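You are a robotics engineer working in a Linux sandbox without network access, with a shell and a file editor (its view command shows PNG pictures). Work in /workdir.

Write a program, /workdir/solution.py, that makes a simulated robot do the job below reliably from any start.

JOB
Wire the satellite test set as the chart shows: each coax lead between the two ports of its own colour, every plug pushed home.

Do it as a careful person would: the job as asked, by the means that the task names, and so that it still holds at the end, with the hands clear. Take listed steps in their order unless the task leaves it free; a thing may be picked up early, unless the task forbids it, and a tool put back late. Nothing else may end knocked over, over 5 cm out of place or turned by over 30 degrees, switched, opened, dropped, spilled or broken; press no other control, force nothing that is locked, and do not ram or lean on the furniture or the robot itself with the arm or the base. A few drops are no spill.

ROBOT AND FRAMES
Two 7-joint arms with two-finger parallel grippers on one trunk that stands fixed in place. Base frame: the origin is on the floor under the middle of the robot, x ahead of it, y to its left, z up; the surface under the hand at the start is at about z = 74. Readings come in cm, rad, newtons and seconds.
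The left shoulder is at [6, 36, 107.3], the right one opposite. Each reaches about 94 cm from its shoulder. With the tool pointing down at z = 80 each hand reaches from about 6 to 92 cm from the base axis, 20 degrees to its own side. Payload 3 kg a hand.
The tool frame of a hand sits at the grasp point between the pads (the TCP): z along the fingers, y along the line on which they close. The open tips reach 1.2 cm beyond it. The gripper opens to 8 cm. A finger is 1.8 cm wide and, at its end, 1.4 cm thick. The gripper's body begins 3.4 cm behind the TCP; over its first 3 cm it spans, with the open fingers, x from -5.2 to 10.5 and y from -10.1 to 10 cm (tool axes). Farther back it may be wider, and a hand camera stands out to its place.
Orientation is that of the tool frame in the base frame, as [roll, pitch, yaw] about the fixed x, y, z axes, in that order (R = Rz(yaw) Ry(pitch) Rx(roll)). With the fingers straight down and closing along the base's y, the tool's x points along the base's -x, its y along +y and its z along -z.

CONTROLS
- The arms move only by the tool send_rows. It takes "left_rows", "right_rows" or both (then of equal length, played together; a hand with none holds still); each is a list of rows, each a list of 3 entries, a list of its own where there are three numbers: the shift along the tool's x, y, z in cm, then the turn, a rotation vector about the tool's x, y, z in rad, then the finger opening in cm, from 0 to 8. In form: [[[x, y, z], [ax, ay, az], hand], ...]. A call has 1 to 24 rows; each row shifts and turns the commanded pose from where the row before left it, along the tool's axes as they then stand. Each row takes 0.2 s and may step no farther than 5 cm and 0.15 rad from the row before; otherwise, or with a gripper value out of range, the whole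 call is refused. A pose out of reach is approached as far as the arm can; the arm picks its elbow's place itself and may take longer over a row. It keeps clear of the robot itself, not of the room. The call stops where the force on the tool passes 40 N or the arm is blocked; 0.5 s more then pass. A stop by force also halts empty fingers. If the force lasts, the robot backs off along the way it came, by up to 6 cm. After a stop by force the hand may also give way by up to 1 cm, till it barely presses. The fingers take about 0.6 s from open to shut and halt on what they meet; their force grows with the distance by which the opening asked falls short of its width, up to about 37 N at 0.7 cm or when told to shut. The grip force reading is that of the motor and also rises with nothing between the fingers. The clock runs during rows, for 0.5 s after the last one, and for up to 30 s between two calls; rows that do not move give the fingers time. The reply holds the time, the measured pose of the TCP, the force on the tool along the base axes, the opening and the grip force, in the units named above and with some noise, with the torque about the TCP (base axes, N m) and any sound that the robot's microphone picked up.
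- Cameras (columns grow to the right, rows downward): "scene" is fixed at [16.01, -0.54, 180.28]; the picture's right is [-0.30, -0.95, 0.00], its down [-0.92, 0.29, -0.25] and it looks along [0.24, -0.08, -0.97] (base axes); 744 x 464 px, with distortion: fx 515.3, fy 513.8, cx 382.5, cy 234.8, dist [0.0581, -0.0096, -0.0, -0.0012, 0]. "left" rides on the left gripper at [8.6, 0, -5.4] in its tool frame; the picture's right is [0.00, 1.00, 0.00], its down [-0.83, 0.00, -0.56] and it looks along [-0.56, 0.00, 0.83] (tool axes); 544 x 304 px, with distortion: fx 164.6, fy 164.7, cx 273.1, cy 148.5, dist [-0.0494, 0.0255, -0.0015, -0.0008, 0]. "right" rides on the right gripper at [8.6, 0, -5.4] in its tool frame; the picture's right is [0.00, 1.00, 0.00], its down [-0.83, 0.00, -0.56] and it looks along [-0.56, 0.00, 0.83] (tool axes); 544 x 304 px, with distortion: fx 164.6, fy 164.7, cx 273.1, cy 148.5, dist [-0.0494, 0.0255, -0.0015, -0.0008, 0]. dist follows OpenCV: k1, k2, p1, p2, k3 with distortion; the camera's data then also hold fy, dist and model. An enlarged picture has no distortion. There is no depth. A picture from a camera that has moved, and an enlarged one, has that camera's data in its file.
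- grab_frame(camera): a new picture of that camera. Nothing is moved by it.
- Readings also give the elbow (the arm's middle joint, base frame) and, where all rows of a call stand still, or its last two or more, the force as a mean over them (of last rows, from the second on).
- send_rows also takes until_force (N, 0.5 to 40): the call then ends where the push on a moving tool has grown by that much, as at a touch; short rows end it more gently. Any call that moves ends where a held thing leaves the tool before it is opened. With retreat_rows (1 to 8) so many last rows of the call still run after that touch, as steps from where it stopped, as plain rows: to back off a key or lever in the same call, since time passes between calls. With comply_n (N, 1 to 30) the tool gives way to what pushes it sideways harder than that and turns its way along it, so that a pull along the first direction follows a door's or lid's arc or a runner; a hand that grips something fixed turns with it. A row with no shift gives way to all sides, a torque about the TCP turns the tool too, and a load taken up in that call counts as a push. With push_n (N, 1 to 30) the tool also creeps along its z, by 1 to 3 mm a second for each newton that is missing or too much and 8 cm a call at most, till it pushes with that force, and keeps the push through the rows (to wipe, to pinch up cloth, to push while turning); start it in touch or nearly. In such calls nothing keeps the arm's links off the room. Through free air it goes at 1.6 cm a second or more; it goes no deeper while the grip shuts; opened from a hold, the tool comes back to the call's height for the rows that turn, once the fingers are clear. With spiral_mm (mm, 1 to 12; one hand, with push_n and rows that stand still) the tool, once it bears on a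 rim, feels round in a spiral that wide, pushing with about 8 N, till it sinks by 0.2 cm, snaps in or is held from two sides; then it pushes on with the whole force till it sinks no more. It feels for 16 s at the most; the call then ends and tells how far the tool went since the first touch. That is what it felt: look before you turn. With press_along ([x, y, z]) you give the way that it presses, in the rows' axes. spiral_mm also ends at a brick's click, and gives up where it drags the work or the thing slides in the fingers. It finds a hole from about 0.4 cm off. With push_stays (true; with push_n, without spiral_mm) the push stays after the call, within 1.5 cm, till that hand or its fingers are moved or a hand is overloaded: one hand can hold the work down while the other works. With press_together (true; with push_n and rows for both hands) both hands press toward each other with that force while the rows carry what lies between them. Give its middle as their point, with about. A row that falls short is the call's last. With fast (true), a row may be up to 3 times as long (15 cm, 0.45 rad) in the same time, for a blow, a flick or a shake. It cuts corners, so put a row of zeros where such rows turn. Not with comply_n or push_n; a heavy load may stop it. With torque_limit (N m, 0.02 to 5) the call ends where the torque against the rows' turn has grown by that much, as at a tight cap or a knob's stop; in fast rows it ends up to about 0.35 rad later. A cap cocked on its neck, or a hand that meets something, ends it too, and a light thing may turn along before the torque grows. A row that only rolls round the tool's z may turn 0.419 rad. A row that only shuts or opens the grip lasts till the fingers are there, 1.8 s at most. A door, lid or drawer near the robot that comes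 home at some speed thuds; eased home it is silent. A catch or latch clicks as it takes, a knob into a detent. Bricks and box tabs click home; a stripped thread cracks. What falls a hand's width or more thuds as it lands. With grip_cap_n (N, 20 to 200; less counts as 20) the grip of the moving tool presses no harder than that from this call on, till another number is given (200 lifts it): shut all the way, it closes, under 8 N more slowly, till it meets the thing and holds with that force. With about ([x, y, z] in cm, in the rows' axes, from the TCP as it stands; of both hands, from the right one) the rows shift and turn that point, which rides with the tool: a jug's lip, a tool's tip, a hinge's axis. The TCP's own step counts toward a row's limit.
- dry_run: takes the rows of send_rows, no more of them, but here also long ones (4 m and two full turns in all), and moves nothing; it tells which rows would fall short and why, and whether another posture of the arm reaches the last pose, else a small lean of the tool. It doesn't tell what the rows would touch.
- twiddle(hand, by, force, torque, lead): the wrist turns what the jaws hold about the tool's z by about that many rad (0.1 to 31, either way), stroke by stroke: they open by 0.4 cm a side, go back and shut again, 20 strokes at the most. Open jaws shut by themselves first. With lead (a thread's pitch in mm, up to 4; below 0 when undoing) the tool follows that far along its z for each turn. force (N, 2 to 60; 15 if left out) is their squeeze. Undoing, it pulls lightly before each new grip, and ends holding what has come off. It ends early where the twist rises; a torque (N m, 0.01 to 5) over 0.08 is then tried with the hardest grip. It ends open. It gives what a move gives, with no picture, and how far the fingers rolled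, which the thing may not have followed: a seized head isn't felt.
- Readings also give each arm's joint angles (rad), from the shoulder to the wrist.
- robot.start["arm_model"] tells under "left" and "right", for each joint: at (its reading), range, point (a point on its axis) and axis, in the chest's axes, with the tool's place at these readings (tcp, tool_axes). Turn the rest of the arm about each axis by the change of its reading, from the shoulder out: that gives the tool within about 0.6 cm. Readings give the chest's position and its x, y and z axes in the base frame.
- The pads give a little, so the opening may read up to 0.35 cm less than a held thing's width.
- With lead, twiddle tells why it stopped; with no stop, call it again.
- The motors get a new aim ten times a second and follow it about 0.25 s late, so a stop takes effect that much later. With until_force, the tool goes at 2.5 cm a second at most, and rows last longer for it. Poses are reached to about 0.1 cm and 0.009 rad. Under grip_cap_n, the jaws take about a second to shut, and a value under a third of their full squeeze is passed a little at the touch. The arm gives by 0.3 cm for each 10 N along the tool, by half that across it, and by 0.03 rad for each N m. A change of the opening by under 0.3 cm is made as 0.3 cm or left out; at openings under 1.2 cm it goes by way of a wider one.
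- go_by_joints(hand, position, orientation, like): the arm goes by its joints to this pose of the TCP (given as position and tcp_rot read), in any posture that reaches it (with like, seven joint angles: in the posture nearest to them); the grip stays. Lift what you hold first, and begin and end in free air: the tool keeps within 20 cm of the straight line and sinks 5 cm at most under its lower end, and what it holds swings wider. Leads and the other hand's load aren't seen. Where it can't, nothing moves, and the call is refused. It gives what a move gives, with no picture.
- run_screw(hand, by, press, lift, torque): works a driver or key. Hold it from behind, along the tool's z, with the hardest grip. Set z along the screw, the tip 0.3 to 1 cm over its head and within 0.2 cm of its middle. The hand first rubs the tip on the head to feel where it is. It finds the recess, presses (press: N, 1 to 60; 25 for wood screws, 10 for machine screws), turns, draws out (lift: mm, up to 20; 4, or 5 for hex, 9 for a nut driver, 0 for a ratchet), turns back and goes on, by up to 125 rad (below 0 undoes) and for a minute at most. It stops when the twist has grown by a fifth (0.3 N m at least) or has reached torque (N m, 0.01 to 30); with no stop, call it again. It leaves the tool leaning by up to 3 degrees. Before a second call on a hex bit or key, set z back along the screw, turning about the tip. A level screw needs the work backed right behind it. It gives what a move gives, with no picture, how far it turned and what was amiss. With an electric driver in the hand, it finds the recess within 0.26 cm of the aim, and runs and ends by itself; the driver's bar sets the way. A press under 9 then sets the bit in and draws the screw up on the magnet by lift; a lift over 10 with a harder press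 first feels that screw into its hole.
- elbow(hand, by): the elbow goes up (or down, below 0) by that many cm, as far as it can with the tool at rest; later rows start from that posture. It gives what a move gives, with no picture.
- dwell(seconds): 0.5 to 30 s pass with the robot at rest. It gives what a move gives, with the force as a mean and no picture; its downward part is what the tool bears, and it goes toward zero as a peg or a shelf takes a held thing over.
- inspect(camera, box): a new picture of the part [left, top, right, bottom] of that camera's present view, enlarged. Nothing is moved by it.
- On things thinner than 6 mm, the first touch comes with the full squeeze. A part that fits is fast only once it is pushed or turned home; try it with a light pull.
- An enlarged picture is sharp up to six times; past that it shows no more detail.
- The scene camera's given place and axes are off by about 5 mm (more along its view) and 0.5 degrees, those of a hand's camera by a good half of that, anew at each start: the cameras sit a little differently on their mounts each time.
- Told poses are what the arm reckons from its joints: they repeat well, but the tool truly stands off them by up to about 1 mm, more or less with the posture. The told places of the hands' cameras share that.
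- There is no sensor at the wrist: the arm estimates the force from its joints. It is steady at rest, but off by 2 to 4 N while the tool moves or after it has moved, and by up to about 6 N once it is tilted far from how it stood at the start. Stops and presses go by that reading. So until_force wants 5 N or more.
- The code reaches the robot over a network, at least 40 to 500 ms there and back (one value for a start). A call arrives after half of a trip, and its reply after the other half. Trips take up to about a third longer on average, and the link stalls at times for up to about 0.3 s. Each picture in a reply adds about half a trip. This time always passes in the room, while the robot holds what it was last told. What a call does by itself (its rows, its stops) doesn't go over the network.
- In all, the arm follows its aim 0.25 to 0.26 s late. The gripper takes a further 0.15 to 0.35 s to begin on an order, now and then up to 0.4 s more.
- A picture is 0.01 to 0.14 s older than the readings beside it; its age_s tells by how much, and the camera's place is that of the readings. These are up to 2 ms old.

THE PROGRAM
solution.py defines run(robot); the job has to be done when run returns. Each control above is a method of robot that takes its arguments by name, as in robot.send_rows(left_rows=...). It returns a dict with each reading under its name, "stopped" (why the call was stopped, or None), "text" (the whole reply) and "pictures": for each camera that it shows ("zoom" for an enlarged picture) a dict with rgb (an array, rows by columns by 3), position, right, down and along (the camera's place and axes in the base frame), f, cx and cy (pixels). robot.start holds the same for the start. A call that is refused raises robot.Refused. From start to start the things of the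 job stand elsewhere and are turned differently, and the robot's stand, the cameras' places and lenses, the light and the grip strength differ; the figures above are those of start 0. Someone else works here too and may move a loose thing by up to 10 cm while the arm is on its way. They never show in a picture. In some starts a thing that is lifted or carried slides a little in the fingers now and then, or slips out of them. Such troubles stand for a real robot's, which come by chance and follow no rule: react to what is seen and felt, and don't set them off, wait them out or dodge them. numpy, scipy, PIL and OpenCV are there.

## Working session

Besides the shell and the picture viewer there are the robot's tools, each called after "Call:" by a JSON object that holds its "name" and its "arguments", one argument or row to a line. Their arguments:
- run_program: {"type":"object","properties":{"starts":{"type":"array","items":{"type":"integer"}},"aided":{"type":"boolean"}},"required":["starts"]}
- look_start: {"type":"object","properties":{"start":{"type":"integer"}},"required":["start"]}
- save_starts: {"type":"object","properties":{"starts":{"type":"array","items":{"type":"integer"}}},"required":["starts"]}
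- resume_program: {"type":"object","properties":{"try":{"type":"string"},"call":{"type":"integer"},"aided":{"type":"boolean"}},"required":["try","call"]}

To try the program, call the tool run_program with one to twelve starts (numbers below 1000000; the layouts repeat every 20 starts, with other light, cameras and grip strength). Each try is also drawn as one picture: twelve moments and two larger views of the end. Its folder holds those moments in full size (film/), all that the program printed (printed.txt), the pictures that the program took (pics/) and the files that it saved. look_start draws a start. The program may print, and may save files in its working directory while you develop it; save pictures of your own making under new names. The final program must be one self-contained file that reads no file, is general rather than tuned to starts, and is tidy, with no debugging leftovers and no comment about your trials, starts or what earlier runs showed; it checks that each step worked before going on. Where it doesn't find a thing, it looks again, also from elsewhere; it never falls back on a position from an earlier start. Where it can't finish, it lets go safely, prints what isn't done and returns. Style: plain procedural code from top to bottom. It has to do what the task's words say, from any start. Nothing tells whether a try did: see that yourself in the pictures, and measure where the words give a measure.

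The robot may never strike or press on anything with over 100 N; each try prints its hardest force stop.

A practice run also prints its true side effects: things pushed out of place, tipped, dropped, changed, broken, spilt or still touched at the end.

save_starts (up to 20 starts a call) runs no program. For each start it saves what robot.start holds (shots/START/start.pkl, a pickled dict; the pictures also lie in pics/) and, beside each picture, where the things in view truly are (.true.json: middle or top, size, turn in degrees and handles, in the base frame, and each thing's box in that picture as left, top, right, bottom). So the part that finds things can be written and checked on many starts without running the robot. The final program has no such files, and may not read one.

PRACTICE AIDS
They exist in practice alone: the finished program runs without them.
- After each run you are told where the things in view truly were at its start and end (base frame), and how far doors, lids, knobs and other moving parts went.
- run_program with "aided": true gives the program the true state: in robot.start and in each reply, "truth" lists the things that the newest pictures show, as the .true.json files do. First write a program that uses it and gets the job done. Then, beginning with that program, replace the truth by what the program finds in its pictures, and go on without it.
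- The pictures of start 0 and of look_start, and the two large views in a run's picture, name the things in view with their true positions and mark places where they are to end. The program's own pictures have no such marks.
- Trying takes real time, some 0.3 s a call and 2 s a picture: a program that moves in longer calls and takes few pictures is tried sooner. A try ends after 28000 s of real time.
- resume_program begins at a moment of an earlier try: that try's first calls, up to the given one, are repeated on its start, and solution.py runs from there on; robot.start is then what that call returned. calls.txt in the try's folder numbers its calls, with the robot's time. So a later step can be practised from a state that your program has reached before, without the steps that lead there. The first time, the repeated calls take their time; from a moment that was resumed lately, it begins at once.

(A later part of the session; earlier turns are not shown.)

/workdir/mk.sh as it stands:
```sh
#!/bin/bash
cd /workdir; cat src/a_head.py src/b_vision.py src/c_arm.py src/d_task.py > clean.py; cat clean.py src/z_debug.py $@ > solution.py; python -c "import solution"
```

```bash
cd /workdir && cat src/b_vision.py
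```

```text
# ---------------------------------------------------------------- reading pictures

def project(shot, points):
    d = points - shot['position']
    depth = np.maximum(d @ shot['along'], 0.5)
    x, y = d @ shot['right'] / depth, d @ shot['down'] / depth
    if shot.get('dist') is not None:
        k1, k2, p1, p2, k3 = shot['dist']
        r2 = np.minimum(x * x + y * y, 5.0)
        gain = 1 + r2 * (k1 + r2 * (k2 + r2 * k3))
        x, y = x * gain + 2 * p1 * x * y + p2 * (r2 + 2 * x * x), y * gain + 2 * p2 * x * y + p1 * (r2 + 2 * y * y)
    return np.stack([shot['cx'] + shot['f'] * x, shot['cy'] + shot.get('fy', shot['f']) * y], -1)


def sample(image, pixels):
    """Values of the image at an (n, m, 2) array of pixels."""
    pixels = pixels.astype(np.float32)
    return np.concatenate([cv2.remap(image, pixels[i:i + 30000], None, cv2.INTER_LINEAR, borderMode=cv2.BORDER_REPLICATE)
                           for i in range(0, len(pixels), 30000)])


def layer(shot, name, blur):
    """The blurred picture as it is ('rgb'), or as one value that is about 1 higher on a thing of that colour."""
    if (name, blur) not in shot:
        image = cv2.GaussianBlur(shot['rgb'].astype(np.float32), (0, 0), blur)
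        r, g, b = cv2.split(np.log(image + 14))
        high, low = np.maximum(np.maximum(r, g), b), np.minimum(np.minimum(r, g), b)
        shot[name, blur] = {'rgb': image, 'dark': -high / 0.6,
                            'red': (r - np.maximum(g, b)) / 0.6,
                            'green': (g - np.maximum(r, b)) / 0.35,
                            'yellow': (np.minimum(r, g) - b - 0.7 * np.abs(r - g)) / 0.5,
                            'black': (-high - 0.9 * (high - low)) / 0.7,
                            'white': low / 0.3}[name]
    return shot[name, blur]


def blur_for(shot, point, size):
    """The blur, in pixels, that matches a size in cm at that point."""
    return max(0.7, round(size * shot['f'] / max((point - shot['position']) @ shot['along'], 1.0), 1))


def project_edges(shot, points, outward):
    """The pixels and the outward directions in the picture of model edges, given as points with outward directions."""
    at = project(shot, points)
    return at, unit(project(shot, points + 0.02 * outward) - at + 1e-9)


def step_across(shot, name, points, outward, blur):
    """Inner minus outer value of a layer across model edges."""
    at, out = project_edges(shot, points, outward)
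    image = layer(shot, name, blur)
    return sample(image, at - 1.2 * blur * out) - sample(image, at + 1.2 * blur * out)


def contrast_across(shot, points, outward, blur):
    """How strong the picture's edges are across model edges, whatever their colours: about 0 to 1."""
    return np.log1p(np.linalg.norm(step_across(shot, 'rgb', points, outward, blur), axis=-1) / 15) / 2.5


def agreement_with(shot, points, outward, blur):
    """How well the picture's edges, however faint, run along model edges: from -1 (across them) to 1."""
    if ('slant', blur) not in shot:
        r, g, b = cv2.split(np.log(layer(shot, 'rgb', blur) + 14))
        image = cv2.merge([(r + g + b) / 3, 1.5 * (r - g), 1.5 * (g - b)])
        dx, dy = [cv2.Sobel(image, -1, *order) * blur / 8 for order in ((1, 0), (0, 1))]
        xx, yy, xy = dot(dx, dx), dot(dy, dy), dot(dx, dy)
        shot['slant', blur] = cv2.merge([xx - yy, 2 * xy]) / (xx + yy + 0.03 ** 2)[..., None]
    at, out = project_edges(shot, points, outward)
    x, y = out[..., 0], out[..., 1]
    return dot(sample(shot['slant', blur], at), np.stack([x * x - y * y, 2 * x * y], -1))


def ring_points(radius, count):
    return radius * heading(np.arange(count) * 360 / count)


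def disc_contrast(shot, name, centres, inner, outer):
    """How far a layer is higher at the inner offsets around each of the centres than at the outer ones."""
    image = layer(shot, name, 0.7)
    flat = centres.reshape(-1, 1, 3)
    inside = sample(image, project(shot, flat + inner)).mean(1, keepdims=True)
    return np.clip(inside - sample(image, project(shot, flat + outer)), -1, 1).mean(1).reshape(centres.shape[:-1])


def locate_board(shots):
    """The board's (x, y, yaw) and its score, from the dark holes of its ten ports."""
    xs, ys = np.arange(20, 90, 0.25), np.arange(-50, 60, 0.25)
    maps = {}
    for z in set(PORTS[:, 2]):
        spots = grid(xs, ys, [z]).reshape(len(xs), len(ys), 3)
        holes = sum(disc_contrast(shot, 'dark', spots, np.zeros((1, 3)), ring_points(0.85, 6)) for shot in shots)
        maps[z] = cv2.GaussianBlur(holes / len(shots), (0, 0), 1.0)

    def score(places):
        at = (placed(PORTS, places)[..., 1::-1] - [ys[0], xs[0]]) / 0.25
        return sum(sample(maps[z], at[:, PORTS[:, 2] == z]).sum(1) for z in maps) / len(PORTS)

    places = grid(np.arange(36, 72, 0.4), np.arange(-30, 36, 0.4), np.arange(-20, 21, 2.0))
    return maximise(score, places[score(places).argmax()], [0.2, 0.2, 1.0])


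def pair_ports(shots, board):
    """For each colour, the port that the left hand serves and the one that the right hand serves."""
    ports = placed(PORTS, board)
    colours = list(CHART_ROWS)
    match = np.array([sum(disc_contrast(shot, colour, ports, ring_points(0.88, 8), ring_points(1.6, 8)) for shot in shots)
                      for colour in colours])
    converter = linear_sum_assignment(match[:, :4], maximize=True)[1]
    switch = linear_sum_assignment(match[:, 4:8], maximize=True)[1]
    pairs = {colours[i]: {'left': ports[converter[i]], 'right': ports[4 + switch[i]]} for i in np.argsort(switch)}
    pairs['white'] = {'left': ports[8], 'right': ports[9]}
    return pairs


def locate_chart(shots, board):
    """The (x, y, yaw) of the chart's foot and its score, from the coloured discs drawn on it and from its rim."""
    slope = np.array([np.sin(np.radians(CHART_LEAN)), 0, np.cos(np.radians(CHART_LEAN))])
    around = np.array([(0, 0), (-2, 0), (2, 0), (0, 2.1)])

    def score(places):
        total = 0
        for colour, height in CHART_ROWS.items():
            marks = [TABLE * UP + (height + up) * slope + [0, side * (5.05 + out), 0] for side in (-1, 1) for up, out in around]
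            points = placed(marks, places)
            for shot in shots:
                values = sample(layer(shot, colour, 1.5), project(shot, points)).reshape(-1, 2, 4)
                total = total + np.clip(values[..., :1] - values[..., 1:], -1, 1).mean((1, 2))
        return total / len(CHART_ROWS) / len(shots)

    rim = [TABLE * UP + [0, y, 0] for y in np.linspace(-20, 20, 21)]
    rim += [TABLE * UP + up * slope + [0, y, 0] for y in (-21, 21) for up in np.linspace(1, 15, 6)]
    outward = np.array([-slope] * 21 + [[0, -1, 0]] * 6 + [[0, 1, 0]] * 6)

    def score_with_rim(places):
        steps = [step_across(shot, 'white', placed(rim, places), outward, 2.0) for shot in shots]
        return score(places) + np.clip(steps, -0.5, 0.5).mean((0, 2))

    places = grid(board[0] + np.arange(12, 36, 1.0), board[1] + np.arange(-26, 27, 1.0), np.arange(-30, 31, 6.0))
    places = places[score(places).argmax()] + grid(np.arange(-1.5, 1.6, 0.3), np.arange(-1, 1.1, 0.5), np.arange(-16, 17, 1.0))
    return maximise(score_with_rim, places[score_with_rim(places).argmax()], [0.2, 0.3, 1.0], 5)


def locate_port(shot, guess):
    """The middle of the port near guess, from the circles of its hole, rim and ring, and how clearly the hole shows."""
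    rays = ring_points(1.0, 36)
    circles = np.vstack([radius * rays + height * UP for radius, height in PORT_CIRCLES])
    view = unit(guess - shot['position'])
    across = unit(np.cross(view, UP))
    axes = np.array([across, np.cross(view, across), view])

    def hole(shifts, blur):
        step = step_across(shot, 'dark', (guess + shifts @ axes)[:, None] + circles[:len(rays)], rays, blur)
        return (step / (abs(step) + 0.5)).mean(1)

    def edges(shifts, blur):
        return contrast_across(shot, (guess + shifts @ axes)[:, None] + circles, np.tile(rays, (len(PORT_CIRCLES), 1)), blur).mean(1)

    shifts = grid(np.arange(-1, 1.01, 0.05), np.arange(-1, 1.01, 0.05), [-0.5, 0, 0.5])
    best = shifts[(hole(shifts, 3.0) + edges(shifts, 3.0)).argmax()]
    for blur, spread in ((1.5, [0.03, 0.03, 0.5]), (0.8, [0.01, 0.01, 0.15])):
        best, _ = maximise(lambda shifts: edges(shifts, blur), best, spread)
    return guess + best @ axes, hole(best[None], 1.0)[0]


def port_stands_open(shot, port):
    """Whether the port's rim shows all round; a plug in the port hides it."""
    rays, steps = ring_points(1.0, 36), np.arange(-0.7, 0.71, 0.025)
    rims = port + grid(steps, steps, [0])[:, None] + PORT_CIRCLES[1][0] * rays
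    return agreement_with(shot, rims, rays, blur_for(shot, port, 0.03)).mean(1).max() > 0.65


def plug_edges(held):
    """Edge points of a plug, one a row: the place along its axis, the angle round it (0 faces the viewer), the radius,
    the shape there (0 round, 1 on a face of the body, 2 on a ridge), the outward direction (along the axis and
    sideways), and the part of the coloured outline that it belongs to (0 for none). A held plug has its sides partly
    hidden by the fingers."""
    rows = [(-s, 86, FLAT, 2, 0, 1, 1) for s in np.linspace(0.12, 0.85 if held else BODY - 0.25, 6)]
    rows += [(-s, 22, FLAT, 2, 0, 1, 0) for s in np.linspace(0.15, BODY - 0.25, 4)]
    rows += [(-BODY - BOOT * t, 88, 0.43 - 0.135 * t, 0, 0, 1, 2) for t in (0.2, 0.45, 0.7, 0.9)]
    rows += [(-BODY - BOOT - s, 90, 0.2, 0, 0, 1, 2) for s in ((0.3,) if held else (0.3, 0.7, 1.1, 1.5))]
    rows += [(s, 87, 0.445, 0, 0, 1, 0) for s in (0.15, 0.35, 0.55, 0.8)]
    rows += [(BARREL, angle, 0.34, 0, 1, 0, 0) for angle in (10, 35)]
    rows += [(0, angle, FLAT, 1, 1, 0, 3) for angle in (6, 18, 30, 48, 60)]
    rows += [(-BODY, angle, 0.63, 1, -1, 0, angle > 40) for angle in (15, 50, 62)]
    rows += [(-BODY - BOOT, angle, 0.295, 0, -1, 0, 0) for angle in (12, 35, 55)]
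    rows = np.array(rows, float)
    return np.vstack([rows, rows * [1, -1, 1, 1, 1, -1, -1]])


def plug_points(shot, edges, shoulders, axes, rolls):
    """Where these edge points lie, and their outward directions, for each of the poses."""
    side = unit(np.cross(axes, shoulders - shot['position']))
    basis = np.stack([axes, side, np.cross(axes, side)], 1)
    along, angle, radius, shape = edges[:, :4].T
    tip_shows = dot(axes, shoulders - shot['position'])[:, None] < 0
    angle = np.where(tip_shows & (along == BARREL), 180 - angle, angle)
    off_ridge = (angle - rolls[:, None]) % 45 - 22.5
    angle = np.radians(angle - off_ridge * (shape == 2))
    radius = radius / np.cos(np.radians((22.5 - abs(off_ridge) * (shape == 1)) * (shape > 0)))
    places = np.stack([along + 0 * angle, radius * np.sin(angle), radius * np.cos(angle)], -1)
    return shoulders[:, None] + places @ basis, edges[:, 4:6] @ basis[:, :2]


def tint_score(shot, colour, shoulders, axes, blur, held=False, strict=False):
    """For each pose, how well the lead's colour ends at the plug's outline; if strict, at its weakest part.
    A white plug in the shade of the hand may be darker than what is behind it."""
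    edges = plug_edges(held)
    edges = edges[edges[:, 6] != 0]
    step = step_across(shot, colour, *plug_points(shot, edges, shoulders, axes, np.zeros(len(axes))), blur)
    step = (abs(step) if held and colour == 'white' else step) / (abs(step) + 0.4)
    parts = np.where(edges[:, 6] == -3, 3, edges[:, 6]) * strict
    return np.min([step[:, parts == part].mean(1) for part in set(parts)], 0)


def edge_score(shot, shoulders, axes, rolls, blur, held=False):
    """For each pose, how well the picture's edges lie on those of the plug."""
    return contrast_across(shot, *plug_points(shot, plug_edges(held), shoulders, axes, rolls), blur).mean(1)


def outline_score(shot, shoulders, axes, blur):
    """For each pose, how well the picture's edges run along the plug's ends and along each of its sides."""
    edges = plug_edges(False)
    edges = edges[abs(edges[:, 1]) != 22]
    match = agreement_with(shot, *plug_points(shot, edges, shoulders, axes, np.zeros(len(axes))), blur)
    parts = edges[:, 5] * (1 + (edges[:, 0] < -BODY))
    sides = np.array([match[:, parts == part].mean(1) for part in (-2, -1, 1, 2)])
    return (match[:, parts == 0].mean(1) + 2 * sides.mean(0) + sides.min(0)) / 4


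def held_score(shot, colour, shoulders, axes, rolls, blur):
    """For each pose, how well a plug between the fingers fits the picture."""
    edges = plug_edges(True)
    ends = agreement_with(shot, *plug_points(shot, edges[edges[:, 4] != 0], shoulders, axes, rolls), blur).mean(1)
    return ends + edge_score(shot, shoulders, axes, rolls, blur, True) + 0.4 * tint_score(shot, colour, shoulders, axes, blur, True)


def refine_plug(shot, colour, shoulder, axis, normal, spread, held=False):
    """Fits a plug's pose to the picture; returns its shoulder, its axis (toward the tip) and the score.
    spread tells how far it may lie off: along, sideways, along normal, and turned sideways and toward normal."""
    side = unit(np.cross(normal, axis))
    basis = np.array([axis, side, np.cross(axis, side)])
    spread = np.array(spread, float) * [1, 1, 1, np.pi / 180, np.pi / 180]

    def poses(x):
        axes = unit(axis + x[:, 3:5] @ basis[1:])
        return shoulder + x[:, :3] @ basis + 1.5 * (axes - axis), axes

    def score(x, blur, tint):
        if not tint:
            fit = edge_score(shot, *poses(x), x[:, 5], blur, held)
        elif held:
            fit = held_score(shot, colour, *poses(x), x[:, 5], blur)
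        else:
            fit = edge_score(shot, *poses(x), x[:, 5], blur) + tint * tint_score(shot, colour, *poses(x), blur)
        return fit - 0.001 * ((x[:, :5] / np.maximum(spread, 1e-9)) ** 2).sum(1)

    best = np.zeros(6)
    for size, share, tint in ((0.1, 1.0, 0.6), (0.04, 0.4, 0.2), (0.02, 0.15, 0)):
        blur = blur_for(shot, shoulder, size)
        best, sharpness = maximise(lambda x: score(x, blur, tint), best, share * np.r_[spread, 20])
    shoulders, axes = poses(best[None])
    whole, weakest = [tint_score(shot, colour, shoulders, axes, blur_for(shot, shoulder, 0.05), held, strict)[0]
                      for strict in (False, not held)]
    return shoulders[0], axes[0], (sharpness + whole + 2 * weakest) / 4


def spot_plugs(shot, colour, middles, axes, count):
    """The few best rough matches, as (shoulder, axis), among plugs whose body has one of these middles and axes."""
    blur = blur_for(shot, middles.mean(0), 0.13)
    view = unit(middles.mean(0) - shot['position'])
    across = unit(np.cross(view, shot['down']))
    circle = ring_points(1.0, 6)[:, :2] @ np.array([across, np.cross(view, across)])
    stands_out = disc_contrast(shot, colour, middles, 0.35 * circle, 1.6 * circle)
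    middles = middles[np.argsort(-stands_out)[:20000 // len(axes)]]
    middles, axes = np.repeat(middles, len(axes), 0), np.tile(axes, (len(middles), 1))
    scores = tint_score(shot, colour, middles + BODY / 2 * axes, axes, blur)
    found = []
    for _ in range(count):
        i = scores.argmax()
        found.append((middles[i] + BODY / 2 * axes[i], axes[i]))
        scores[np.linalg.norm(np.cross(middles - middles[i], view), axis=1) < 1.2] = -1
    return found


def resting_places(shot, centre, reach, raised):
    """Where, within reach of centre, the picture could show a lying plug: on the table, or raised on the test set."""
    spots = grid(*[np.arange(c - reach, c + reach + 0.1) for c in centre[:2]], [0])
    flat = local(spots, state['board'])[:, :2]
    tops = np.max([np.where(box_distance(flat, low[:2], high[:2]) < 0, high[2], TABLE) for low, high in BOARD_BOXES], 0)
    spots[:, 2] = tops + FLAT
    sight = spots + np.array([1, 2, 4, 7, 10, 14, 18])[:, None, None] * unit(shot['position'] - spots)
    keep = ((tops > TABLE) == raised) & (box_distance(flat, *BENCH) < -0.5) & (clearance(sight).min(0) > -0.3)
    keep &= np.linalg.norm(flat[:, None] - PORTS[:, :2], axis=-1).min(1) > PORT_CIRCLES[-1][0]
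    return (spots[keep, None] + grid(*[np.linspace(-0.375, 0.375, 4)] * 2, [0])).reshape(-1, 3)


def lying_plugs(shot, colour, places, count):
    """The plugs that lie with their middles at some of these places, best first, as (shoulder, axis, score)."""
    spots = spot_plugs(shot, colour, places, heading(np.arange(0, 360, 12.0)), count) if len(places) else []
    fits = [refine_plug(shot, colour, shoulder, axis, UP, [0.2, 0.12, 0, 6, 0]) for shoulder, axis in spots]
    return sorted(fits, key=lambda fit: -fit[2])


def hanging_plug(shot, guess, radius):
    """The middle, axis and score of the plug that hangs within radius of guess. Its distance is only rough."""
    distance = np.linalg.norm(guess - shot['position'])
    view = (guess - shot['position']) / distance
    across = unit(np.cross(view, UP))
    upward = np.cross(across, view)

    def poses(x):
        middles = shot['position'] + (distance * view + x[:, :2] @ [across, upward]) * (1 + x[:, 2:3] / distance)
        axes = unit(x[:, 3:5] @ [across, np.cross(UP, across)] - UP)
        return middles + BODY / 2 * axes, axes

    def outline(x, size):
        shoulders, axes = poses(x)
        return outline_score(shot, shoulders, axes, blur_for(shot, guess, size)) - 0.15 * (1 + axes[:, 2])

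    fits, steps = [], np.arange(-radius, radius + 0.1, 0.25)
    for depth, away in ((-radius / 2, 0), (0, 0), (radius / 2, 0), (0, -0.9), (0, 0.9)):
        tries = grid(steps, steps, [depth], np.linspace(-1, 1, 11), [away])
        scores = outline(tries, 0.12)
        for _ in range(3):
            best = tries[scores.argmax()]
            scores[np.linalg.norm(tries[:, :2] - best[:2], axis=1) < 0.8] = -1
            fits.append(maximise(lambda x: outline(x, 0.07), best, [0.12, 0.25, 1.0, 0.1, 0.3], 8, 100))
    best, quality = max(fits, key=lambda fit: fit[1])
    best = np.r_[best, 0]
    for size, share in ((0.04, 1.0), (0.02, 0.4)):
        best, _ = maximise(lambda x: edge_score(shot, *poses(x), x[:, 5], blur_for(shot, guess, size)), best,
                           share * np.array([0.04, 0.06, 0.4, 0.03, 0.12, 25]))
    shoulders, axes = poses(best[None])
    return shoulders[0] - BODY / 2 * axes[0], axes[0], quality


def fit_held_plug(shot, colour, shoulder, axis, closing):
    """The shoulder, axis and score of a plug that was last known at this pose, between fingers that close along closing."""
    normal = np.cross(axis, closing)
    tries = grid(np.arange(-1.5, 1.6, 0.1), np.arange(-0.9, 1, 0.3), np.radians(np.arange(-24, 25, 8.0)), [0, 22.5])
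    axes = np.cos(tries[:, 2:3]) * axis + np.sin(tries[:, 2:3]) * normal
    shoulders = shoulder + tries[:, :2] @ [axis, normal] + 1.6 * (axes - axis)
    i = (held_score(shot, colour, shoulders, axes, tries[:, 3], 3.0) - 0.3 * tries[:, 2] ** 2 - 0.1 * abs(tries[:, 0])).argmax()
    fits = [refine_plug(shot, colour, *start, normal, [0.1, 0.06, 0.3, 1.5, 7], True)
            for start in ((shoulder, axis), (shoulders[i], axes[i]))]
    rolls = np.arange(-20, 25, 5.0)
    return max(fits, key=lambda fit: held_score(shot, colour, *np.repeat([[fit[0]], [fit[1]]], len(rolls), 1), rolls, 1.0).max())


def camera_offset(shot, hand):
    """How far the hand's camera sits off its given place (tool axes), from the outline of the finger pads."""
    rows = [(0.9, y, 0.94, 0, 0, 1) for y in np.linspace(0.2, 0.75, 5)]
    rows += [(-0.6, y, -0.6, -1, 0, 0) for y in np.linspace(0.2, 0.7, 5)]
    rows += [(0.9, 0.91, z, 0, 1, 0) for z in np.linspace(-0.4, 0.8, 5)]
    rows += [(x, 0.91, -0.6, 0, 1, 0) for x in (-0.3, 0.15, 0.6)]
    rows += [(-0.9, 0.1, z, 0, -1, 0) for z in np.linspace(-0.2, 1.0, 6)]
    rows = np.array(rows) + [-0.05, opening(hand) / 2, 0.07, 0, 0, 0]
    rows = np.vstack([rows, rows * [1, -1, 1, 1, -1, 1]])
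    p, R = pose(hand)

    def score(offsets, blur):
        step = step_across(shot, 'dark', p + (rows[:, :3] - offsets[:, None]) @ R.T, rows[:, 3:] @ R.T, blur)
        return (step / (abs(step) + 1)).mean(1)

    best = np.zeros(3)
    for blur, spread in ((1.5, 0.3), (0.7, 0.06)):
        best, quality = maximise(lambda x: score(x, blur), best, [spread] * 3)
    return best if quality > 0.3 else np.zeros(3)
```

```bash
cd /workdir && cat src/z_debug.py; cat /tmp/z_inj.py; ls runs
```

```text
# ---- development instrumentation
import time as _time, pickle as _pickle, sys as _sys
np.set_printoptions(precision=2, suppress=True, linewidth=220)
_n = {'call': 0, 'pic': 0, 'truth': None, 't0': _time.time()}
def _log(*a):
    head = f"[{_n['call']} {state['readings']['t']:.0f}s]"
    with open('log.txt', 'a') as f: print(head, *a, file=f)
    if a[0] in ('SETBACK', 'REGROUP SETBACK', 'END', 'home', '    WIDTH') or (a[0] == 'push' and a[2] != 'HOME'): print(head, ' '.join(map(str, a))[:110], flush=True)
class _Robot:
    def __init__(s, r): s.r = r; s.start = r.start; s.Refused = r.Refused
    def __getattr__(s, k):
        def f(**kw):
            try: out = getattr(s.r, k)(**kw)
            except s.r.Refused as e:
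                _log('REFUSED', k, str(e)[:200]); raise
            _n['call'] += 1
            if out.get('truth'): _n['truth'] = out['truth']
            if (out.get('stopped') or out.get('heard')) and kw.get('until_force', 0) < 20:
                h = 'left' if 'left_rows' in kw or kw.get('hand') == 'left' else 'right'
                _log('   ', k, h, str(out.get('stopped'))[:16]+str(out.get('stopped'))[-25:], 'heard', out.get('heard'), 'F', out.get(h + '_wrist_force'))
            if 'left_joint angles' in out and state['board'][0] < 100:
                B = {h: chain(h, np.array(out[h + '_joint angles']))[2][0] for h in HANDS}
                gap = (np.linalg.norm(B['left'][:, None] - B['right'], axis=-1) - BALL_RADII[:, None] - BALL_RADII).min()
                for h in HANDS:
                    if h + '_rows' in kw or kw.get('hand') == h:
                        c = np.minimum(clearance(B[h][:12]), B[h][:12, 2] - 74) - LINK_RADII; q = np.array(out[h + '_joint angles'])
                        room = np.minimum(q - JOINT_RANGE[:, 0], JOINT_RANGE[:, 1] - q).min()
                        if c.min() < 1.5 or gap < 1 or room < 0.1: _log('    TIGHT', k, h, f'link {c.argmin()} {c.min():.1f} gap {gap:.1f} room {room:.2f}', q)
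            if k == 'go_by_joints':
                dq = np.abs(np.array(out[kw['hand'] + '_joint angles']) - kw['like']).max()
                if dq > 0.25: _log('    posture differs', dq)
            for h in HANDS:
                if state['grip'][h] and h + '_gripper_width' in out and abs(out[h + '_gripper_width'] - opening(h)) > 0.05 and state['width'][h] == 0:
                    _log('    WIDTH', h, opening(h), '->', out[h + '_gripper_width'], 'in', k, kw.get('hand'))
            return out
        return f
def _true(colour, near):
    T = _n['truth']
    if not T: return ''
    T = T['things'] if isinstance(T, dict) else T
    c = [t for t in T if t['name'] == colour + ' coax plug']
    if not c: return 'no truth'
    t = min(c, key=lambda t: np.linalg.norm(np.array(t['centre']) - near))
    return f"err {near - t['centre']} true tilt {t['tilt']} yaw {t['yaw']}"
def _overlay(shot, pts, name):
    im = shot['rgb'].copy()
    for u in project(shot, pts.reshape(-1, 3)): cv2.circle(im, tuple(int(v) for v in np.clip(u.round(), -9, 999)), 1, (0, 255, 255), -1)
    cv2.imwrite(f"o_{_n['call']:03d}_{name}.png", im[..., ::-1])
def _plugpts(shot, s, a, held=False):
    rolls = np.arange(-22, 23, 1.0); n = len(rolls)
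    roll = rolls[edge_score(shot, np.tile(s, (n, 1)), np.tile(a, (n, 1)), rolls, 1.0, held).argmax()]
    _n['roll'] = roll
    return plug_points(shot, plug_edges(held), s[None], a[None], np.array([roll]))[0][0]
def _wrap(name, after):
    f = globals()[name]
    def g(*a, **k):
        r = f(*a, **k); after(r, *a, **k); return r
    globals()[name] = g
def _keep(r, *a, **k): _n['shot'] = r
def _save(kind, **d):
    shot = {k: v for k, v in _n['shot'].items() if isinstance(k, str)}
    _pickle.dump(dict(d, shot=shot, truth=_n['truth'], poses={h: pose(h) for h in HANDS}), open(f"d_{_n['call']:03d}_{kind}.pkl", 'wb'))
_wrap('look_closely', _keep); _wrap('look', _keep)
_q = {}
_wrap('refine_plug', lambda r, *a, **k: _q.update(q=r[2]))
_wrap('calibrate', lambda r, *a: _log('offset', state['offset']))
_wrap('survey', lambda r, *a: _log('board', state['board'], 'chart', state['chart']))
def _empty_ports(r, robot):
    for h in HANDS: park(robot, h)
    for c in r:
        for h in HANDS: _log('empty', c, h); locate_port(look_closely(robot, h, r[c][h], 3.0), r[c][h])
_wrap('port_stands_open', lambda r, *a: _log('OPEN' if r else 'seated', a[1]))
_wrap('find_loose_plugs', lambda r, robot, c: _log('found', c, [(f[0].round(1).tolist(), round(azimuth_of(f[1])), round(float(f[2]), 2)) for f in r]))
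_wrap('pick', lambda r, robot, c: _log('picked', c, [(h, opening(h)) for h in HANDS if state['grip'][h]]))
def _tilt(a): return f"tilt {np.degrees(np.arccos(-a[2])):.1f} az {azimuth_of(a):.0f}"
def _hang(r, shot, guess, radius):
    m, a, q = r; colour = state['lead']; s = m + BODY / 2 * a
    _overlay(shot, _plugpts(shot, s, a), 'hang'); _save('hang', colour=colour, guess=guess - 1.2 * UP, radius=radius, fit=(s, a, q))
    _log('hang', colour, m, 'off', m - guess, _tilt(a), 'q', round(q, 2), _true(colour, m))
_wrap('hanging_plug', _hang)
_wrap('triangulate_hanging_plug', lambda r, *a: _log('tri', r[0], _tilt(r[1]), _true(state['lead'], r[0])))
_fh = fit_held_plug
def fit_held_plug(shot, colour, *a):
    r = _fh(shot, colour, *a); hand = min(HANDS, key=lambda h: np.linalg.norm(pose(h)[0] - r[0])); p, R = pose(hand)
    _grip(((r[0] - p) @ R, r[1] @ R), None, hand, colour); return r
def _grip(r, robot, hand, colour):
    p, R = pose(hand); s, a = p + R @ r[0], R @ r[1]
    _overlay(_n['shot'], _plugpts(_n['shot'], s, a, True), 'grip'); _save('grip', colour=colour, hand=hand, grip=r)
    ang = np.degrees(np.arctan2(r[1][0], r[1][2])); v = leaning(0.0, ang) @ r[0]
    _log('grip', hand, f"angle {ang:.1f} side {np.degrees(r[1][1]):.1f} behind {-v[2]:.2f} beside {-v[0]:.2f} y {v[1]:.2f} w {opening(hand)} roll {_n['roll']:.0f} q {_q['q']:.2f}", _tilt(a), _true(colour, s - 1.235 * a))
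def _port(r, shot, guess):
    _n['found'] = r[0]
    _overlay(shot, np.vstack([r[0] + ring_points(0.516, 12), r[0] + ring_points(1.26, 24) - 0.05 * UP]), 'port'); _save('port', guess=guess, fit=r)
    _log('port', r[0], 'off', r[0] - guess, 'q', round(float(r[1]), 2))
_wrap('locate_port', _port)
_wrap('push_home', lambda r, robot, hand, port, lean: _log('push', hand, r.upper(), 'lean', lean, 'shoulder-aim', shoulder_of(hand) - port, 'ahead/aside of found', heading(np.array([lean, lean + 90])) @ (shoulder_of(hand) - _n['found']), 'F', state['readings'][hand + '_wrist_force']))
_wrap('look_at_lying_plug', lambda r, *a: _log('lying', r[0], round(azimuth_of(r[1]))))
_wrap('straighten', lambda r, *a: _log('straightened', a[3], a[4]))
_wrap('plan_pick', lambda r, plugs: _log('plan pick', r[0], r[2][0], r[3][0], 'lean', round(azimuth_of(r[3][2][:, 0])), 'at', r[3][1], 'width', r[3][3]))
_co = carry_on
def _dump():
    st = {k: v for k, v in state.items() if k != 'readings'}
    _pickle.dump((st, _n['pairs']), open(f"s_{_n['call']:03d}.pkl", 'wb'))
_wrap('pair_ports', lambda r, *a: _n.update(pairs=r))
class _Fatal(Exception): pass
_seen = []
def carry_on(*a):
    _dump()
    try: return _co(*a)
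    except Setback as e:
        _log('SETBACK', a[1], e); _seen.append((a[1], str(e)[:25]))
        if _seen.count(_seen[-1]) >= 4: raise _Fatal(e)
        raise
_rg = regroup
def regroup(*a):
    try: return _rg(*a)
    except Setback as e:
        _log('REGROUP SETBACK', e); raise
_run = run
def run(robot):
    try: _run(_Robot(robot))
    except (Setback, _Fatal) as e: _log('END', e)
    _log('home', len(state['home']), 'real', round(_time.time() - _n['t0']), _time.ctime())

# fault injection: one lead only; a bad grip of the picker after carrying
_inj = {'n': 0}
def _only(r, shots, board):
    keep = ['yellow', 'red']
    for c in list(r):
        if c not in keep: del r[c]
    r['red'] = r.pop('red')
_wrap('pair_ports', _only)
_wrap('pick', lambda r, robot, c: _inj.update(picker=[h for h in HANDS if state['grip'][h]][0], n=0))
_ctp = carry_to_ports
def carry_to_ports(robot, *a):
    _ctp(robot, *a); _inj['n'] += 1
    if _inj['n'] == 1: raise BadGrip(_inj['picker'])
    if _inj['n'] == 2: raise BadGrip(OTHER[_inj['picker']])
002_start0
003_start0
004_start0
005_start0
006_start0
007_start0
008_start0
009_start0
010_start1
010_start10
010_start12
010_start14
010_start17
010_start18
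010_start2
010_start3
010_start4
010_start5
010_start7
010_start9
011_start0
012_start0
013_start0
014_start0
015_start0
016_start2
017_start22
018_start22
019_start21
019_start23
019_start24
019_start25
020_start26
020_start28
020_start31
020_start33
020_start35
020_start36
020_start39
020_start40
021_start35
022_start41
022_start42
022_start43
022_start44
022_start45
022_start46
022_start47
022_start48
022_start49
022_start50
022_start51
022_start52
023_start41
023_start43
023_start47
023_start50
024_start52
```

```bash
cd /workdir && ./mk.sh
```

```text
(no output)
```

Call:
{"name": "run_program", "arguments": {
  "starts": [50,54,57,58,67,70,53,55]
}}

```text
start 50: the program ran to its end; ended at 440 s after 250 calls; force stops 0; side effects: none; picture: runs/026_start50/film.png
truly, at the start (base frame, cm): black coax lead middle [69.0, 28.0, 74.3]; black coax plug middle [66.4, 17.2, 74.7], turned -1.0 degrees; black coax plug middle [71.2, 17.1, 74.7], turned -1.0 degrees; green coax lead middle [33.6, 40.9, 74.3]; green coax plug middle [36.0, 30.0, 74.7], turned 25.0 degrees; green coax plug middle [40.4, 32.0, 74.7], turned 25.0 degrees; red coax lead middle [55.0, 35.3, 74.3]; red coax plug middle [48.3, 26.4, 74.7], turned -24.0 degrees; red coax plug middle [52.7, 24.4, 74.7], turned -24.0 degrees; yellow coax lead middle [51.8, -36.9, 74.4]; yellow coax plug middle [55.5, -26.5, 74.7], turned -29.0 degrees; yellow coax plug middle [57.9, -27.9, 74.7], turned -23.0 degrees; white coax lead middle [45.4, -38.7, 74.4]; white coax plug middle [41.0, -28.4, 74.7], turned 11.0 degrees; white coax plug middle [45.9, -27.5, 74.7], turned 9.0 degrees; wiring chart middle [75.8, -9.2, 87.3], turned -99.0 degrees
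truly, at the end (base frame, cm): black coax lead middle [59.5, 2.9, 81.6]; black coax plug middle [55.4, 11.3, 81.5], turned 123.0 degrees; black coax plug middle [54.7, -5.7, 79.1], turned -27.0 degrees; green coax lead middle [49.6, -1.2, 83.6]; green coax plug middle [54.7, -12.8, 79.1], turned -6.0 degrees; green coax plug middle [51.8, 11.3, 81.5], turned 125.0 degrees; red coax lead middle [46.8, 2.2, 82.0]; red coax plug middle [54.7, -2.1, 79.1], turned -29.0 degrees; red coax plug middle [48.2, 11.3, 81.5], turned 128.0 degrees; yellow coax lead middle [46.9, 0.0, 81.5]; yellow coax plug middle [44.6, 11.3, 81.5], turned -143.0 degrees; yellow coax plug middle [54.7, -9.3, 79.1], turned 83.0 degrees; white coax lead middle [48.6, -3.6, 83.2]; white coax plug middle [50.7, -12.9, 79.1], turned 82.0 degrees; white coax plug middle [38.9, -1.5, 79.5], turned -87.0 degrees
[250 438s] home 10 real 1130 Fri Dec 25 16:24:46 2026

start 54: the program ran to its end; ended at 459 s after 263 calls; force stops 0; side effects: none; picture: runs/026_start54/film.png
truly, at the start (base frame, cm): black coax lead middle [59.9, 37.1, 74.3]; black coax plug middle [56.0, 26.7, 74.7], turned -8.0 degrees; black coax plug middle [60.8, 26.0, 74.7], turned -8.0 degrees; green coax lead middle [42.4, 36.6, 74.4]; green coax plug middle [35.7, 27.3, 74.7], turned -24.0 degrees; green coax plug middle [40.3, 26.0, 74.7], turned -25.0 degrees; red coax lead middle [49.3, 41.2, 74.4]; red coax plug middle [46.8, 30.6, 74.7], turned 4.0 degrees; red coax plug middle [51.5, 30.1, 74.7], turned -3.0 degrees; yellow coax lead middle [53.3, -37.5, 74.3]; yellow coax plug middle [48.4, -27.5, 74.7], turned 14.0 degrees; yellow coax plug middle [53.0, -26.4, 74.7], turned 14.0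 degrees; white coax lead middle [41.6, -38.8, 74.3]; white coax plug middle [37.2, -28.6, 74.7], turned 11.0 degrees; white coax plug middle [41.9, -27.7, 74.7], turned 11.0 degrees; wiring chart middle [77.6, 4.0, 87.3], turned -101.0 degrees
truly, at the end (base frame, cm): black coax lead middle [59.5, 2.9, 81.7]; black coax plug middle [55.4, 11.3, 81.5], turned 123.0 degrees; black coax plug middle [54.7, -5.7, 79.1], turned -27.0 degrees; green coax lead middle [57.1, -0.3, 83.0]; green coax plug middle [51.8, 11.3, 81.5], turned 128.0 degrees; green coax plug middle [54.7, -12.8, 79.1], turned -39.0 degrees; red coax lead middle [47.0, 1.9, 82.1]; red coax plug middle [54.7, -2.1, 79.1], turned -18.0 degrees; red coax plug middle [48.2, 11.3, 81.5], turned 123.0 degrees; yellow coax lead middle [47.1, 0.0, 81.7]; yellow coax plug middle [44.6, 11.3, 81.5], turned -117.0 degrees; yellow coax plug middle [54.7, -9.3, 79.1], turned 83.0 degrees; white coax lead middle [43.5, -9.1, 87.0]; white coax plug middle [38.9, -1.4, 79.5], turned -131.0 degrees; white coax plug middle [50.7, -12.9, 79.1], turned 82.0 degrees
[81 148s] push right MISSED lean 265.0 shoulder-aim [0.09 0.03 1.09] ahead/aside of found [0.15 0.08] F [0.8, 1.2, 1.6]
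[83 151s] push right MISSED lean 265.0 shoulder-aim [-0.07  0.06  1.07] ahead/aside of found [ 0.31 -0.08] F [-1.3, 3.1,
[85 154s] push right MISSED lean 265.0 shoulder-aim [0.   0.05 1.  ] ahead/aside of found [-0.04 -0.  ] F [-0.4, 1.9, 0.
[175 321s] push right MISSED lean 250.0 shoulder-aim [0.   0.03 1.02] ahead/aside of found [ 0.16 -0.01] F [0.3, 3.4, 0.8
[177 324s] push right MISSED lean 250.0 shoulder-aim [0.06 0.01 0.92] ahead/aside of found [0.34 0.06] F [0.4, 3.7, 1.7]
[179 328s] push right STUCK lean 250.0 shoulder-aim [-0.    0.13  0.72] ahead/aside of found [-0.11 -0.05] F [-0.4, 2.9, 
[188 339s] push right MISSED lean 250.0 shoulder-aim [-0.1   0.02  1.08] ahead/aside of found [ 0.2 -0.1] F [0.3, 2.8, -0
[190 342s] push right MISSED lean 250.0 shoulder-aim [ 0.03 -0.    1.1 ] ahead/aside of found [0.54 0.03] F [-0.1, 2.0, 0
[245 444s] push left MISSED lean 115.0 shoulder-aim [ 0.03 -0.01  1.11] ahead/aside of found [ 0.17 -0.03] F [-1.8, -2.0,
[261 456s] home 10 real 1112 Fri Dec 25 16:24:57 2026

start 57: the program ran to its end; ended at 436 s after 243 calls; force stops 0; side effects: none; picture: runs/026_start57/film.png
truly, at the start (base frame, cm): black coax lead middle [64.1, 31.8, 74.3]; black coax plug middle [65.2, 20.7, 74.7], turned 18.0 degrees; black coax plug middle [69.7, 22.2, 74.7], turned 18.0 degrees; green coax lead middle [26.2, 33.6, 74.3]; green coax plug middle [29.5, 23.0, 74.7], turned 30.0 degrees; green coax plug middle [33.7, 25.3, 74.7], turned 30.0 degrees; red coax lead middle [42.9, 36.5, 74.3]; red coax plug middle [45.9, 25.8, 74.7], turned 28.0 degrees; red coax plug middle [50.1, 28.0, 74.7], turned 28.0 degrees; yellow coax lead middle [65.9, -35.4, 74.3]; yellow coax plug middle [59.0, -26.7, 74.7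], turned 26.0 degrees; yellow coax plug middle [63.3, -24.6, 74.7], turned 26.0 degrees; white coax lead middle [43.0, -35.1, 74.3]; white coax plug middle [40.1, -24.4, 74.7], turned 3.0 degrees; white coax plug middle [44.9, -24.2, 74.7], turned 3.0 degrees; wiring chart middle [79.7, -10.4, 87.3], turned -87.0 degrees
truly, at the end (base frame, cm): black coax lead middle [60.1, 2.8, 81.7]; black coax plug middle [55.4, 11.4, 81.5], turned 123.0 degrees; black coax plug middle [54.7, -5.7, 79.1], turned -69.0 degrees; green coax lead middle [50.2, -1.9, 86.2]; green coax plug middle [54.7, -12.9, 79.1], turned -10.0 degrees; green coax plug middle [51.8, 11.3, 81.5], turned 127.0 degrees; red coax lead middle [46.8, 1.8, 82.7]; red coax plug middle [54.7, -2.1, 79.1], turned -28.0 degrees; red coax plug middle [48.2, 11.2, 81.5], turned 133.0 degrees; yellow coax lead middle [53.5, 2.7, 83.5]; yellow coax plug middle [54.7, -9.3, 79.1], turned 82.0 degrees; yellow coax plug middle [44.6, 11.3, 81.5], turned -93.0 degrees; white coax lead middle [42.4, -10.2, 84.8]; white coax plug middle [38.9, -1.5, 79.5], turned -122.0 degrees; white coax plug middle [50.7, -12.9, 79.1], turned 82.0 degrees
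[44 77s] push left MISSED lean 110.0 shoulder-aim [0.05 0.1  1.14] ahead/aside of found [ 0.27 -0.08] F [0.2, 2.1, 6.2]
[46 81s] push left MISSED lean 110.0 shoulder-aim [-0.01 -0.1   1.11] ahead/aside of found [0.27 0.04] F [0.4, -0.9, 3.
[242 434s] home 10 real 1061 Fri Dec 25 16:24:06 2026

start 58: the program ran to its end; ended at 431 s after 240 calls; force stops 0; side effects: none; picture: runs/026_start58/film.png
truly, at the start (base frame, cm): black coax lead middle [72.0, 49.9, 74.3]; black coax plug middle [67.3, 39.8, 74.7], turned -12.0 degrees; black coax plug middle [72.0, 38.8, 74.7], turned -12.0 degrees; green coax lead middle [44.7, 48.5, 74.3]; green coax plug middle [44.0, 37.4, 74.7], turned 9.0 degrees; green coax plug middle [48.8, 38.1, 74.7], turned 9.0 degrees; red coax lead middle [64.3, 49.1, 74.3]; red coax plug middle [56.7, 41.0, 74.7], turned -31.0 degrees; red coax plug middle [60.8, 38.5, 74.7], turned -31.0 degrees; yellow coax lead middle [60.9, -26.8, 74.3]; yellow coax plug middle [61.7, -15.7, 74.7], turned -17.0 degrees; yellow coax plug middle [66.3, -17.1, 74.7], turned -17.0 degrees; white coax lead middle [51.2, -32.6, 74.3]; white coax plug middle [52.0, -21.5, 74.7], turned -16.0 degrees; white coax plug middle [56.6, -22.9, 74.7], turned -16.0 degrees; wiring chart middle [88.5, 3.3, 87.3], turned -82.0 degrees
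truly, at the end (base frame, cm): black coax lead middle [70.5, 12.2, 83.8]; black coax plug middle [65.4, 21.3, 81.5], turned 124.0 degrees; black coax plug middle [64.7, 4.3, 79.1], turned -73.0 degrees; green coax lead middle [60.5, 8.1, 86.6]; green coax plug middle [64.7, -2.9, 79.1], turned -6.0 degrees; green coax plug middle [61.8, 21.3, 81.5], turned 128.0 degrees; red coax lead middle [66.8, 16.7, 83.8]; red coax plug middle [58.2, 21.3, 81.5], turned 133.0 degrees; red coax plug middle [64.7, 7.9, 79.1], turned -54.0 degrees; yellow coax lead middle [57.5, 10.4, 81.1]; yellow coax plug middle [54.6, 21.3, 81.5], turned -127.0 degrees; yellow coax plug middle [64.7, 0.7, 79.1], turned 82.0 degrees; white coax lead middle [53.4, 0.7, 86.7]; white coax plug middle [48.9, 8.5, 79.5], turned -125.0 degrees; white coax plug middle [60.7, -2.9, 79.1], turned 82.0 degrees
[35 64s] push right MISSED lean 220.0 shoulder-aim [-0.04 -0.02  0.93] ahead/aside of found [ 0.23 -0.01] F [0.3, 1.9, 
[224 416s] push left MISSED lean 120.0 shoulder-aim [-0.02  0.08  1.05] ahead/aside of found [ 0.27 -0.03] F [1.3, -0.8, 
[240 429s] home 10 real 1003 Fri Dec 25 16:23:02 2026

start 67: the program ran to its end; ended at 442 s after 240 calls; force stops 0; side effects: none; picture: runs/026_start67/film.png
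truly, at the start (base frame, cm): black coax lead middle [67.0, 35.1, 74.3]; black coax plug middle [62.5, 24.9, 74.7], turned -11.0 degrees; black coax plug middle [67.2, 23.9, 74.7], turned -11.0 degrees; green coax lead middle [42.7, 34.0, 74.3]; green coax plug middle [36.9, 24.1, 74.7], turned -26.0 degrees; green coax plug middle [41.0, 23.4, 74.7], turned -18.0 degrees; red coax lead middle [49.6, 29.8, 74.3]; red coax plug middle [47.9, 18.8, 74.7], turned 3.0 degrees; red coax plug middle [52.7, 19.1, 74.7], turned 4.0 degrees; yellow coax lead middle [57.0, -43.8, 74.3]; yellow coax plug middle [61.0, -33.4, 74.7], turned -34.0 degrees; yellow coax plug middle [65.0, -36.1, 74.7], turned -34.0 degrees; white coax lead middle [37.0, -42.4, 74.3]; white coax plug middle [38.9, -31.5, 74.7], turned -22.0 degrees; white coax plug middle [43.3, -33.3, 74.7], turned -22.0 degrees; wiring chart middle [79.6, -6.4, 87.3], turned -96.0 degrees
truly, at the end (base frame, cm): black coax lead middle [54.8, -2.7, 83.2]; black coax plug middle [59.7, -10.7, 79.1], turned -32.0 degrees; black coax plug middle [60.4, 6.3, 81.5], turned 128.0 degrees; green coax lead middle [62.1, -5.4, 83.3]; green coax plug middle [56.8, 6.3, 81.5], turned 128.0 degrees; green coax plug middle [59.7, -17.9, 79.1], turned -36.0 degrees; red coax lead middle [52.1, -2.9, 82.0]; red coax plug middle [59.7, -7.1, 79.1], turned -31.0 degrees; red coax plug middle [53.2, 6.3, 81.5], turned 138.0 degrees; yellow coax lead middle [52.3, -5.1, 83.2]; yellow coax plug middle [49.6, 6.3, 81.5], turned -121.0 degrees; yellow coax plug middle [59.7, -14.3, 79.1], turned 77.0 degrees; white coax lead middle [47.1, -15.3, 82.8]; white coax plug middle [43.9, -6.5, 79.5], turned -100.0 degrees; white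 coax plug middle [55.7, -17.9, 79.1], turned 82.0 degrees
[30 56s]     WIDTH right 1.36 -> 1.3 in go_by_joints right
[79 150s]     WIDTH right 1.36 -> 1.3 in send_rows None
[223 428s] push left MISSED lean 120.0 shoulder-aim [0.02 0.07 1.08] ahead/aside of found [ 0.24 -0.05] F [0.7, 2.2, 3.3]
[239 440s] home 10 real 1069 Fri Dec 25 16:24:15 2026

start 70: the program ran to its end; ended at 470 s after 251 calls; force stops 1, the hardest at 40 N; side effects: none; picture: runs/026_start70/film.png
truly, at the start (base frame, cm): black coax lead middle [69.1, 28.0, 74.3]; black coax plug middle [66.4, 17.2, 74.7], turned -2.0 degrees; black coax plug middle [71.2, 17.0, 74.7], turned -2.0 degrees; green coax lead middle [33.6, 40.9, 74.3]; green coax plug middle [36.1, 30.0, 74.7], turned 25.0 degrees; green coax plug middle [40.4, 32.0, 74.7], turned 25.0 degrees; red coax lead middle [55.0, 35.3, 74.3]; red coax plug middle [48.3, 26.4, 74.7], turned -24.0 degrees; red coax plug middle [52.7, 24.4, 74.7], turned -24.0 degrees; yellow coax lead middle [51.8, -36.9, 74.4]; yellow coax plug middle [55.5, -26.6, 74.7], turned -29.0 degrees; yellow coax plug middle [57.9, -28.0, 74.7], turned -23.0 degrees; white coax lead middle [45.4, -38.7, 74.4]; white coax plug middle [41.0, -28.4, 74.7], turned 11.0 degrees; white coax plug middle [45.9, -27.6, 74.7], turned 9.0 degrees; wiring chart middle [75.8, -9.2, 87.3], turned -99.0 degrees
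truly, at the end (base frame, cm): black coax lead middle [60.4, 2.4, 83.5]; black coax plug middle [55.4, 11.3, 81.5], turned 121.0 degrees; black coax plug middle [54.7, -5.7, 79.1], turned -71.0 degrees; green coax lead middle [49.8, -1.0, 83.2]; green coax plug middle [54.8, -12.8, 79.1], turned 1.0 degrees; green coax plug middle [51.8, 11.3, 81.5], turned 128.0 degrees; red coax lead middle [47.0, 2.1, 82.0]; red coax plug middle [54.7, -2.1, 79.1], turned -22.0 degrees; red coax plug middle [48.2, 11.3, 81.5], turned 128.0 degrees; yellow coax lead middle [47.1, 0.1, 81.7]; yellow coax plug middle [44.6, 11.3, 81.5], turned -133.0 degrees; yellow coax plug middle [54.7, -9.3, 79.1], turned 83.0 degrees; white coax lead middle [48.8, -3.5, 83.1]; white coax plug middle [50.7, -12.9, 79.1], turned 82.0 degrees; white coax plug middle [38.9, -1.5, 79.5], turned -91.0 degrees
[182 355s] push right MISSED lean 250.0 shoulder-aim [0.02 0.04 1.06] ahead/aside of found [0.15 0.  ] F [0.6, 1.6, -0.7]
[184 358s] push right MISSED lean 250.0 shoulder-aim [-0.03 -0.03  1.09] ahead/aside of found [ 0.41 -0.02] F [0.1, 0.9, 
[233 450s]     WIDTH left 1.39 -> 1.32 in go_by_joints left
[251 467s] home 10 real 1158 Fri Dec 25 16:25:13 2026

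start 53: the program ran to its end; ended at 433 s after 244 calls; force stops 0; side effects: none; picture: runs/026_start53/film.png
truly, at the start (base frame, cm): black coax lead middle [64.1, 26.0, 74.3]; black coax plug middle [61.3, 15.2, 74.7], turned -2.0 degrees; black coax plug middle [66.1, 15.1, 74.7], turned -2.0 degrees; green coax lead middle [36.2, 25.7, 74.3]; green coax plug middle [35.7, 14.6, 74.7], turned 9.0 degrees; green coax plug middle [40.4, 15.4, 74.7], turned 10.0 degrees; red coax lead middle [49.6, 28.3, 74.3]; red coax plug middle [50.8, 17.2, 74.7], turned 19.0 degrees; red coax plug middle [55.3, 18.7, 74.7], turned 19.0 degrees; yellow coax lead middle [56.5, -47.3, 74.3]; yellow coax plug middle [54.8, -36.3, 74.7], turned -3.0 degrees; yellow coax plug middle [59.5, -36.6, 74.7], turned -3.0 degrees; white coax lead middle [46.4, -44.7, 74.3]; white coax plug middle [44.2, -33.8, 74.7], turned -1.0 degrees; white coax plug middle [49.0, -33.9, 74.7], turned -1.0 degrees; splitter carton middle [91.0, 38.0, 78.5], turned -87.0 degrees
truly, at the end (base frame, cm): black coax lead middle [64.6, -8.5, 87.7]; black coax plug middle [59.7, -15.7, 79.1], turned 42.0 degrees; black coax plug middle [60.4, 1.3, 81.5], turned 128.0 degrees; green coax lead middle [54.9, -11.8, 85.9]; green coax plug middle [59.7, -22.9, 79.1], turned -25.0 degrees; green coax plug middle [56.8, 1.3, 81.5], turned 127.0 degrees; red coax lead middle [61.7, -3.9, 85.5]; red coax plug middle [53.2, 1.3, 81.5], turned 129.0 degrees; red coax plug middle [59.7, -12.1, 79.1], turned -69.0 degrees; yellow coax lead middle [52.8, -9.3, 80.7]; yellow coax plug middle [49.6, 1.3, 81.5], turned -141.0 degrees; yellow coax plug middle [59.7, -19.3, 79.1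], turned 82.0 degrees; white coax lead middle [47.4, -20.3, 84.0]; white coax plug middle [43.9, -11.5, 79.5], turned -119.0 degrees; white coax plug middle [55.7, -22.9, 79.1], turned 77.0 degrees
[167 312s] push right MISSED lean 240.0 shoulder-aim [-0.   -0.08  0.89] ahead/aside of found [0.26 0.04] F [-0.3, 0.7, 1
[169 315s] push right MISSED lean 240.0 shoulder-aim [0.01 0.02 0.85] ahead/aside of found [0.35 0.  ] F [-1.5, -0.3, 1.9
[171 318s] push right MISSED lean 240.0 shoulder-aim [0.07 0.01 0.88] ahead/aside of found [-0.04  0.06] F [-1.0, -0.6, 2
[228 420s] push left MISSED lean 115.0 shoulder-aim [0.   0.02 1.01] ahead/aside of found [ 0.21 -0.01] F [0.5, 1.1, 1.1]
[244 432s] home 10 real 1140 Fri Dec 25 16:24:56 2026

start 55: the program ran to its end; ended at 430 s after 236 calls; force stops 0; side effects: none; picture: runs/026_start55/film.png
truly, at the start (base frame, cm): black coax lead middle [71.0, 42.4, 74.3]; black coax plug middle [67.0, 31.9, 74.7], turned -8.0 degrees; black coax plug middle [71.8, 31.2, 74.7], turned -8.0 degrees; green coax lead middle [39.3, 41.4, 74.3]; green coax plug middle [40.7, 30.3, 74.7], turned 20.0 degrees; green coax plug middle [45.2, 31.9, 74.7], turned 20.0 degrees; red coax lead middle [58.4, 41.1, 74.3]; red coax plug middle [55.8, 30.2, 74.7], turned -1.0 degrees; red coax plug middle [60.6, 30.1, 74.7], turned -1.0 degrees; yellow coax lead middle [64.5, -29.3, 74.3]; yellow coax plug middle [61.8, -18.5, 74.7], turned 2.0 degrees; yellow coax plug middle [66.6, -18.3, 74.7], turned 2.0 degrees; white coax lead middle [51.0, -36.5, 74.3]; white coax plug middle [49.6, -25.4, 74.7], turned -5.0 degrees; white coax plug middle [54.4, -25.9, 74.7], turned -5.0 degrees
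truly, at the end (base frame, cm): black coax lead middle [70.6, 7.3, 83.8]; black coax plug middle [65.4, 16.3, 81.5], turned 129.0 degrees; black coax plug middle [64.7, -0.7, 79.0], turned -68.0 degrees; green coax lead middle [60.3, 3.2, 86.3]; green coax plug middle [64.7, -7.9, 79.1], turned -17.0 degrees; green coax plug middle [61.8, 16.3, 81.5], turned 127.0 degrees; red coax lead middle [66.7, 11.4, 84.0]; red coax plug middle [58.2, 16.3, 81.5], turned 128.0 degrees; red coax plug middle [64.7, 2.9, 79.1], turned -70.0 degrees; yellow coax lead middle [57.5, 5.3, 81.2]; yellow coax plug middle [54.6, 16.3, 81.5], turned -119.0 degrees; yellow coax plug middle [64.7, -4.3, 79.1], turned 82.0 degrees; white coax lead middle [52.8, -4.8, 85.8]; white coax plug middle [48.9, 3.5, 79.5], turned -123.0 degrees; white coax plug middle [60.7, -7.9, 79.1], turned 83.0 degrees
[31 56s]     WIDTH right 1.39 -> 1.33 in go_by_joints right
[236 428s] home 10 real 1053 Fri Dec 25 16:23:30 2026
```

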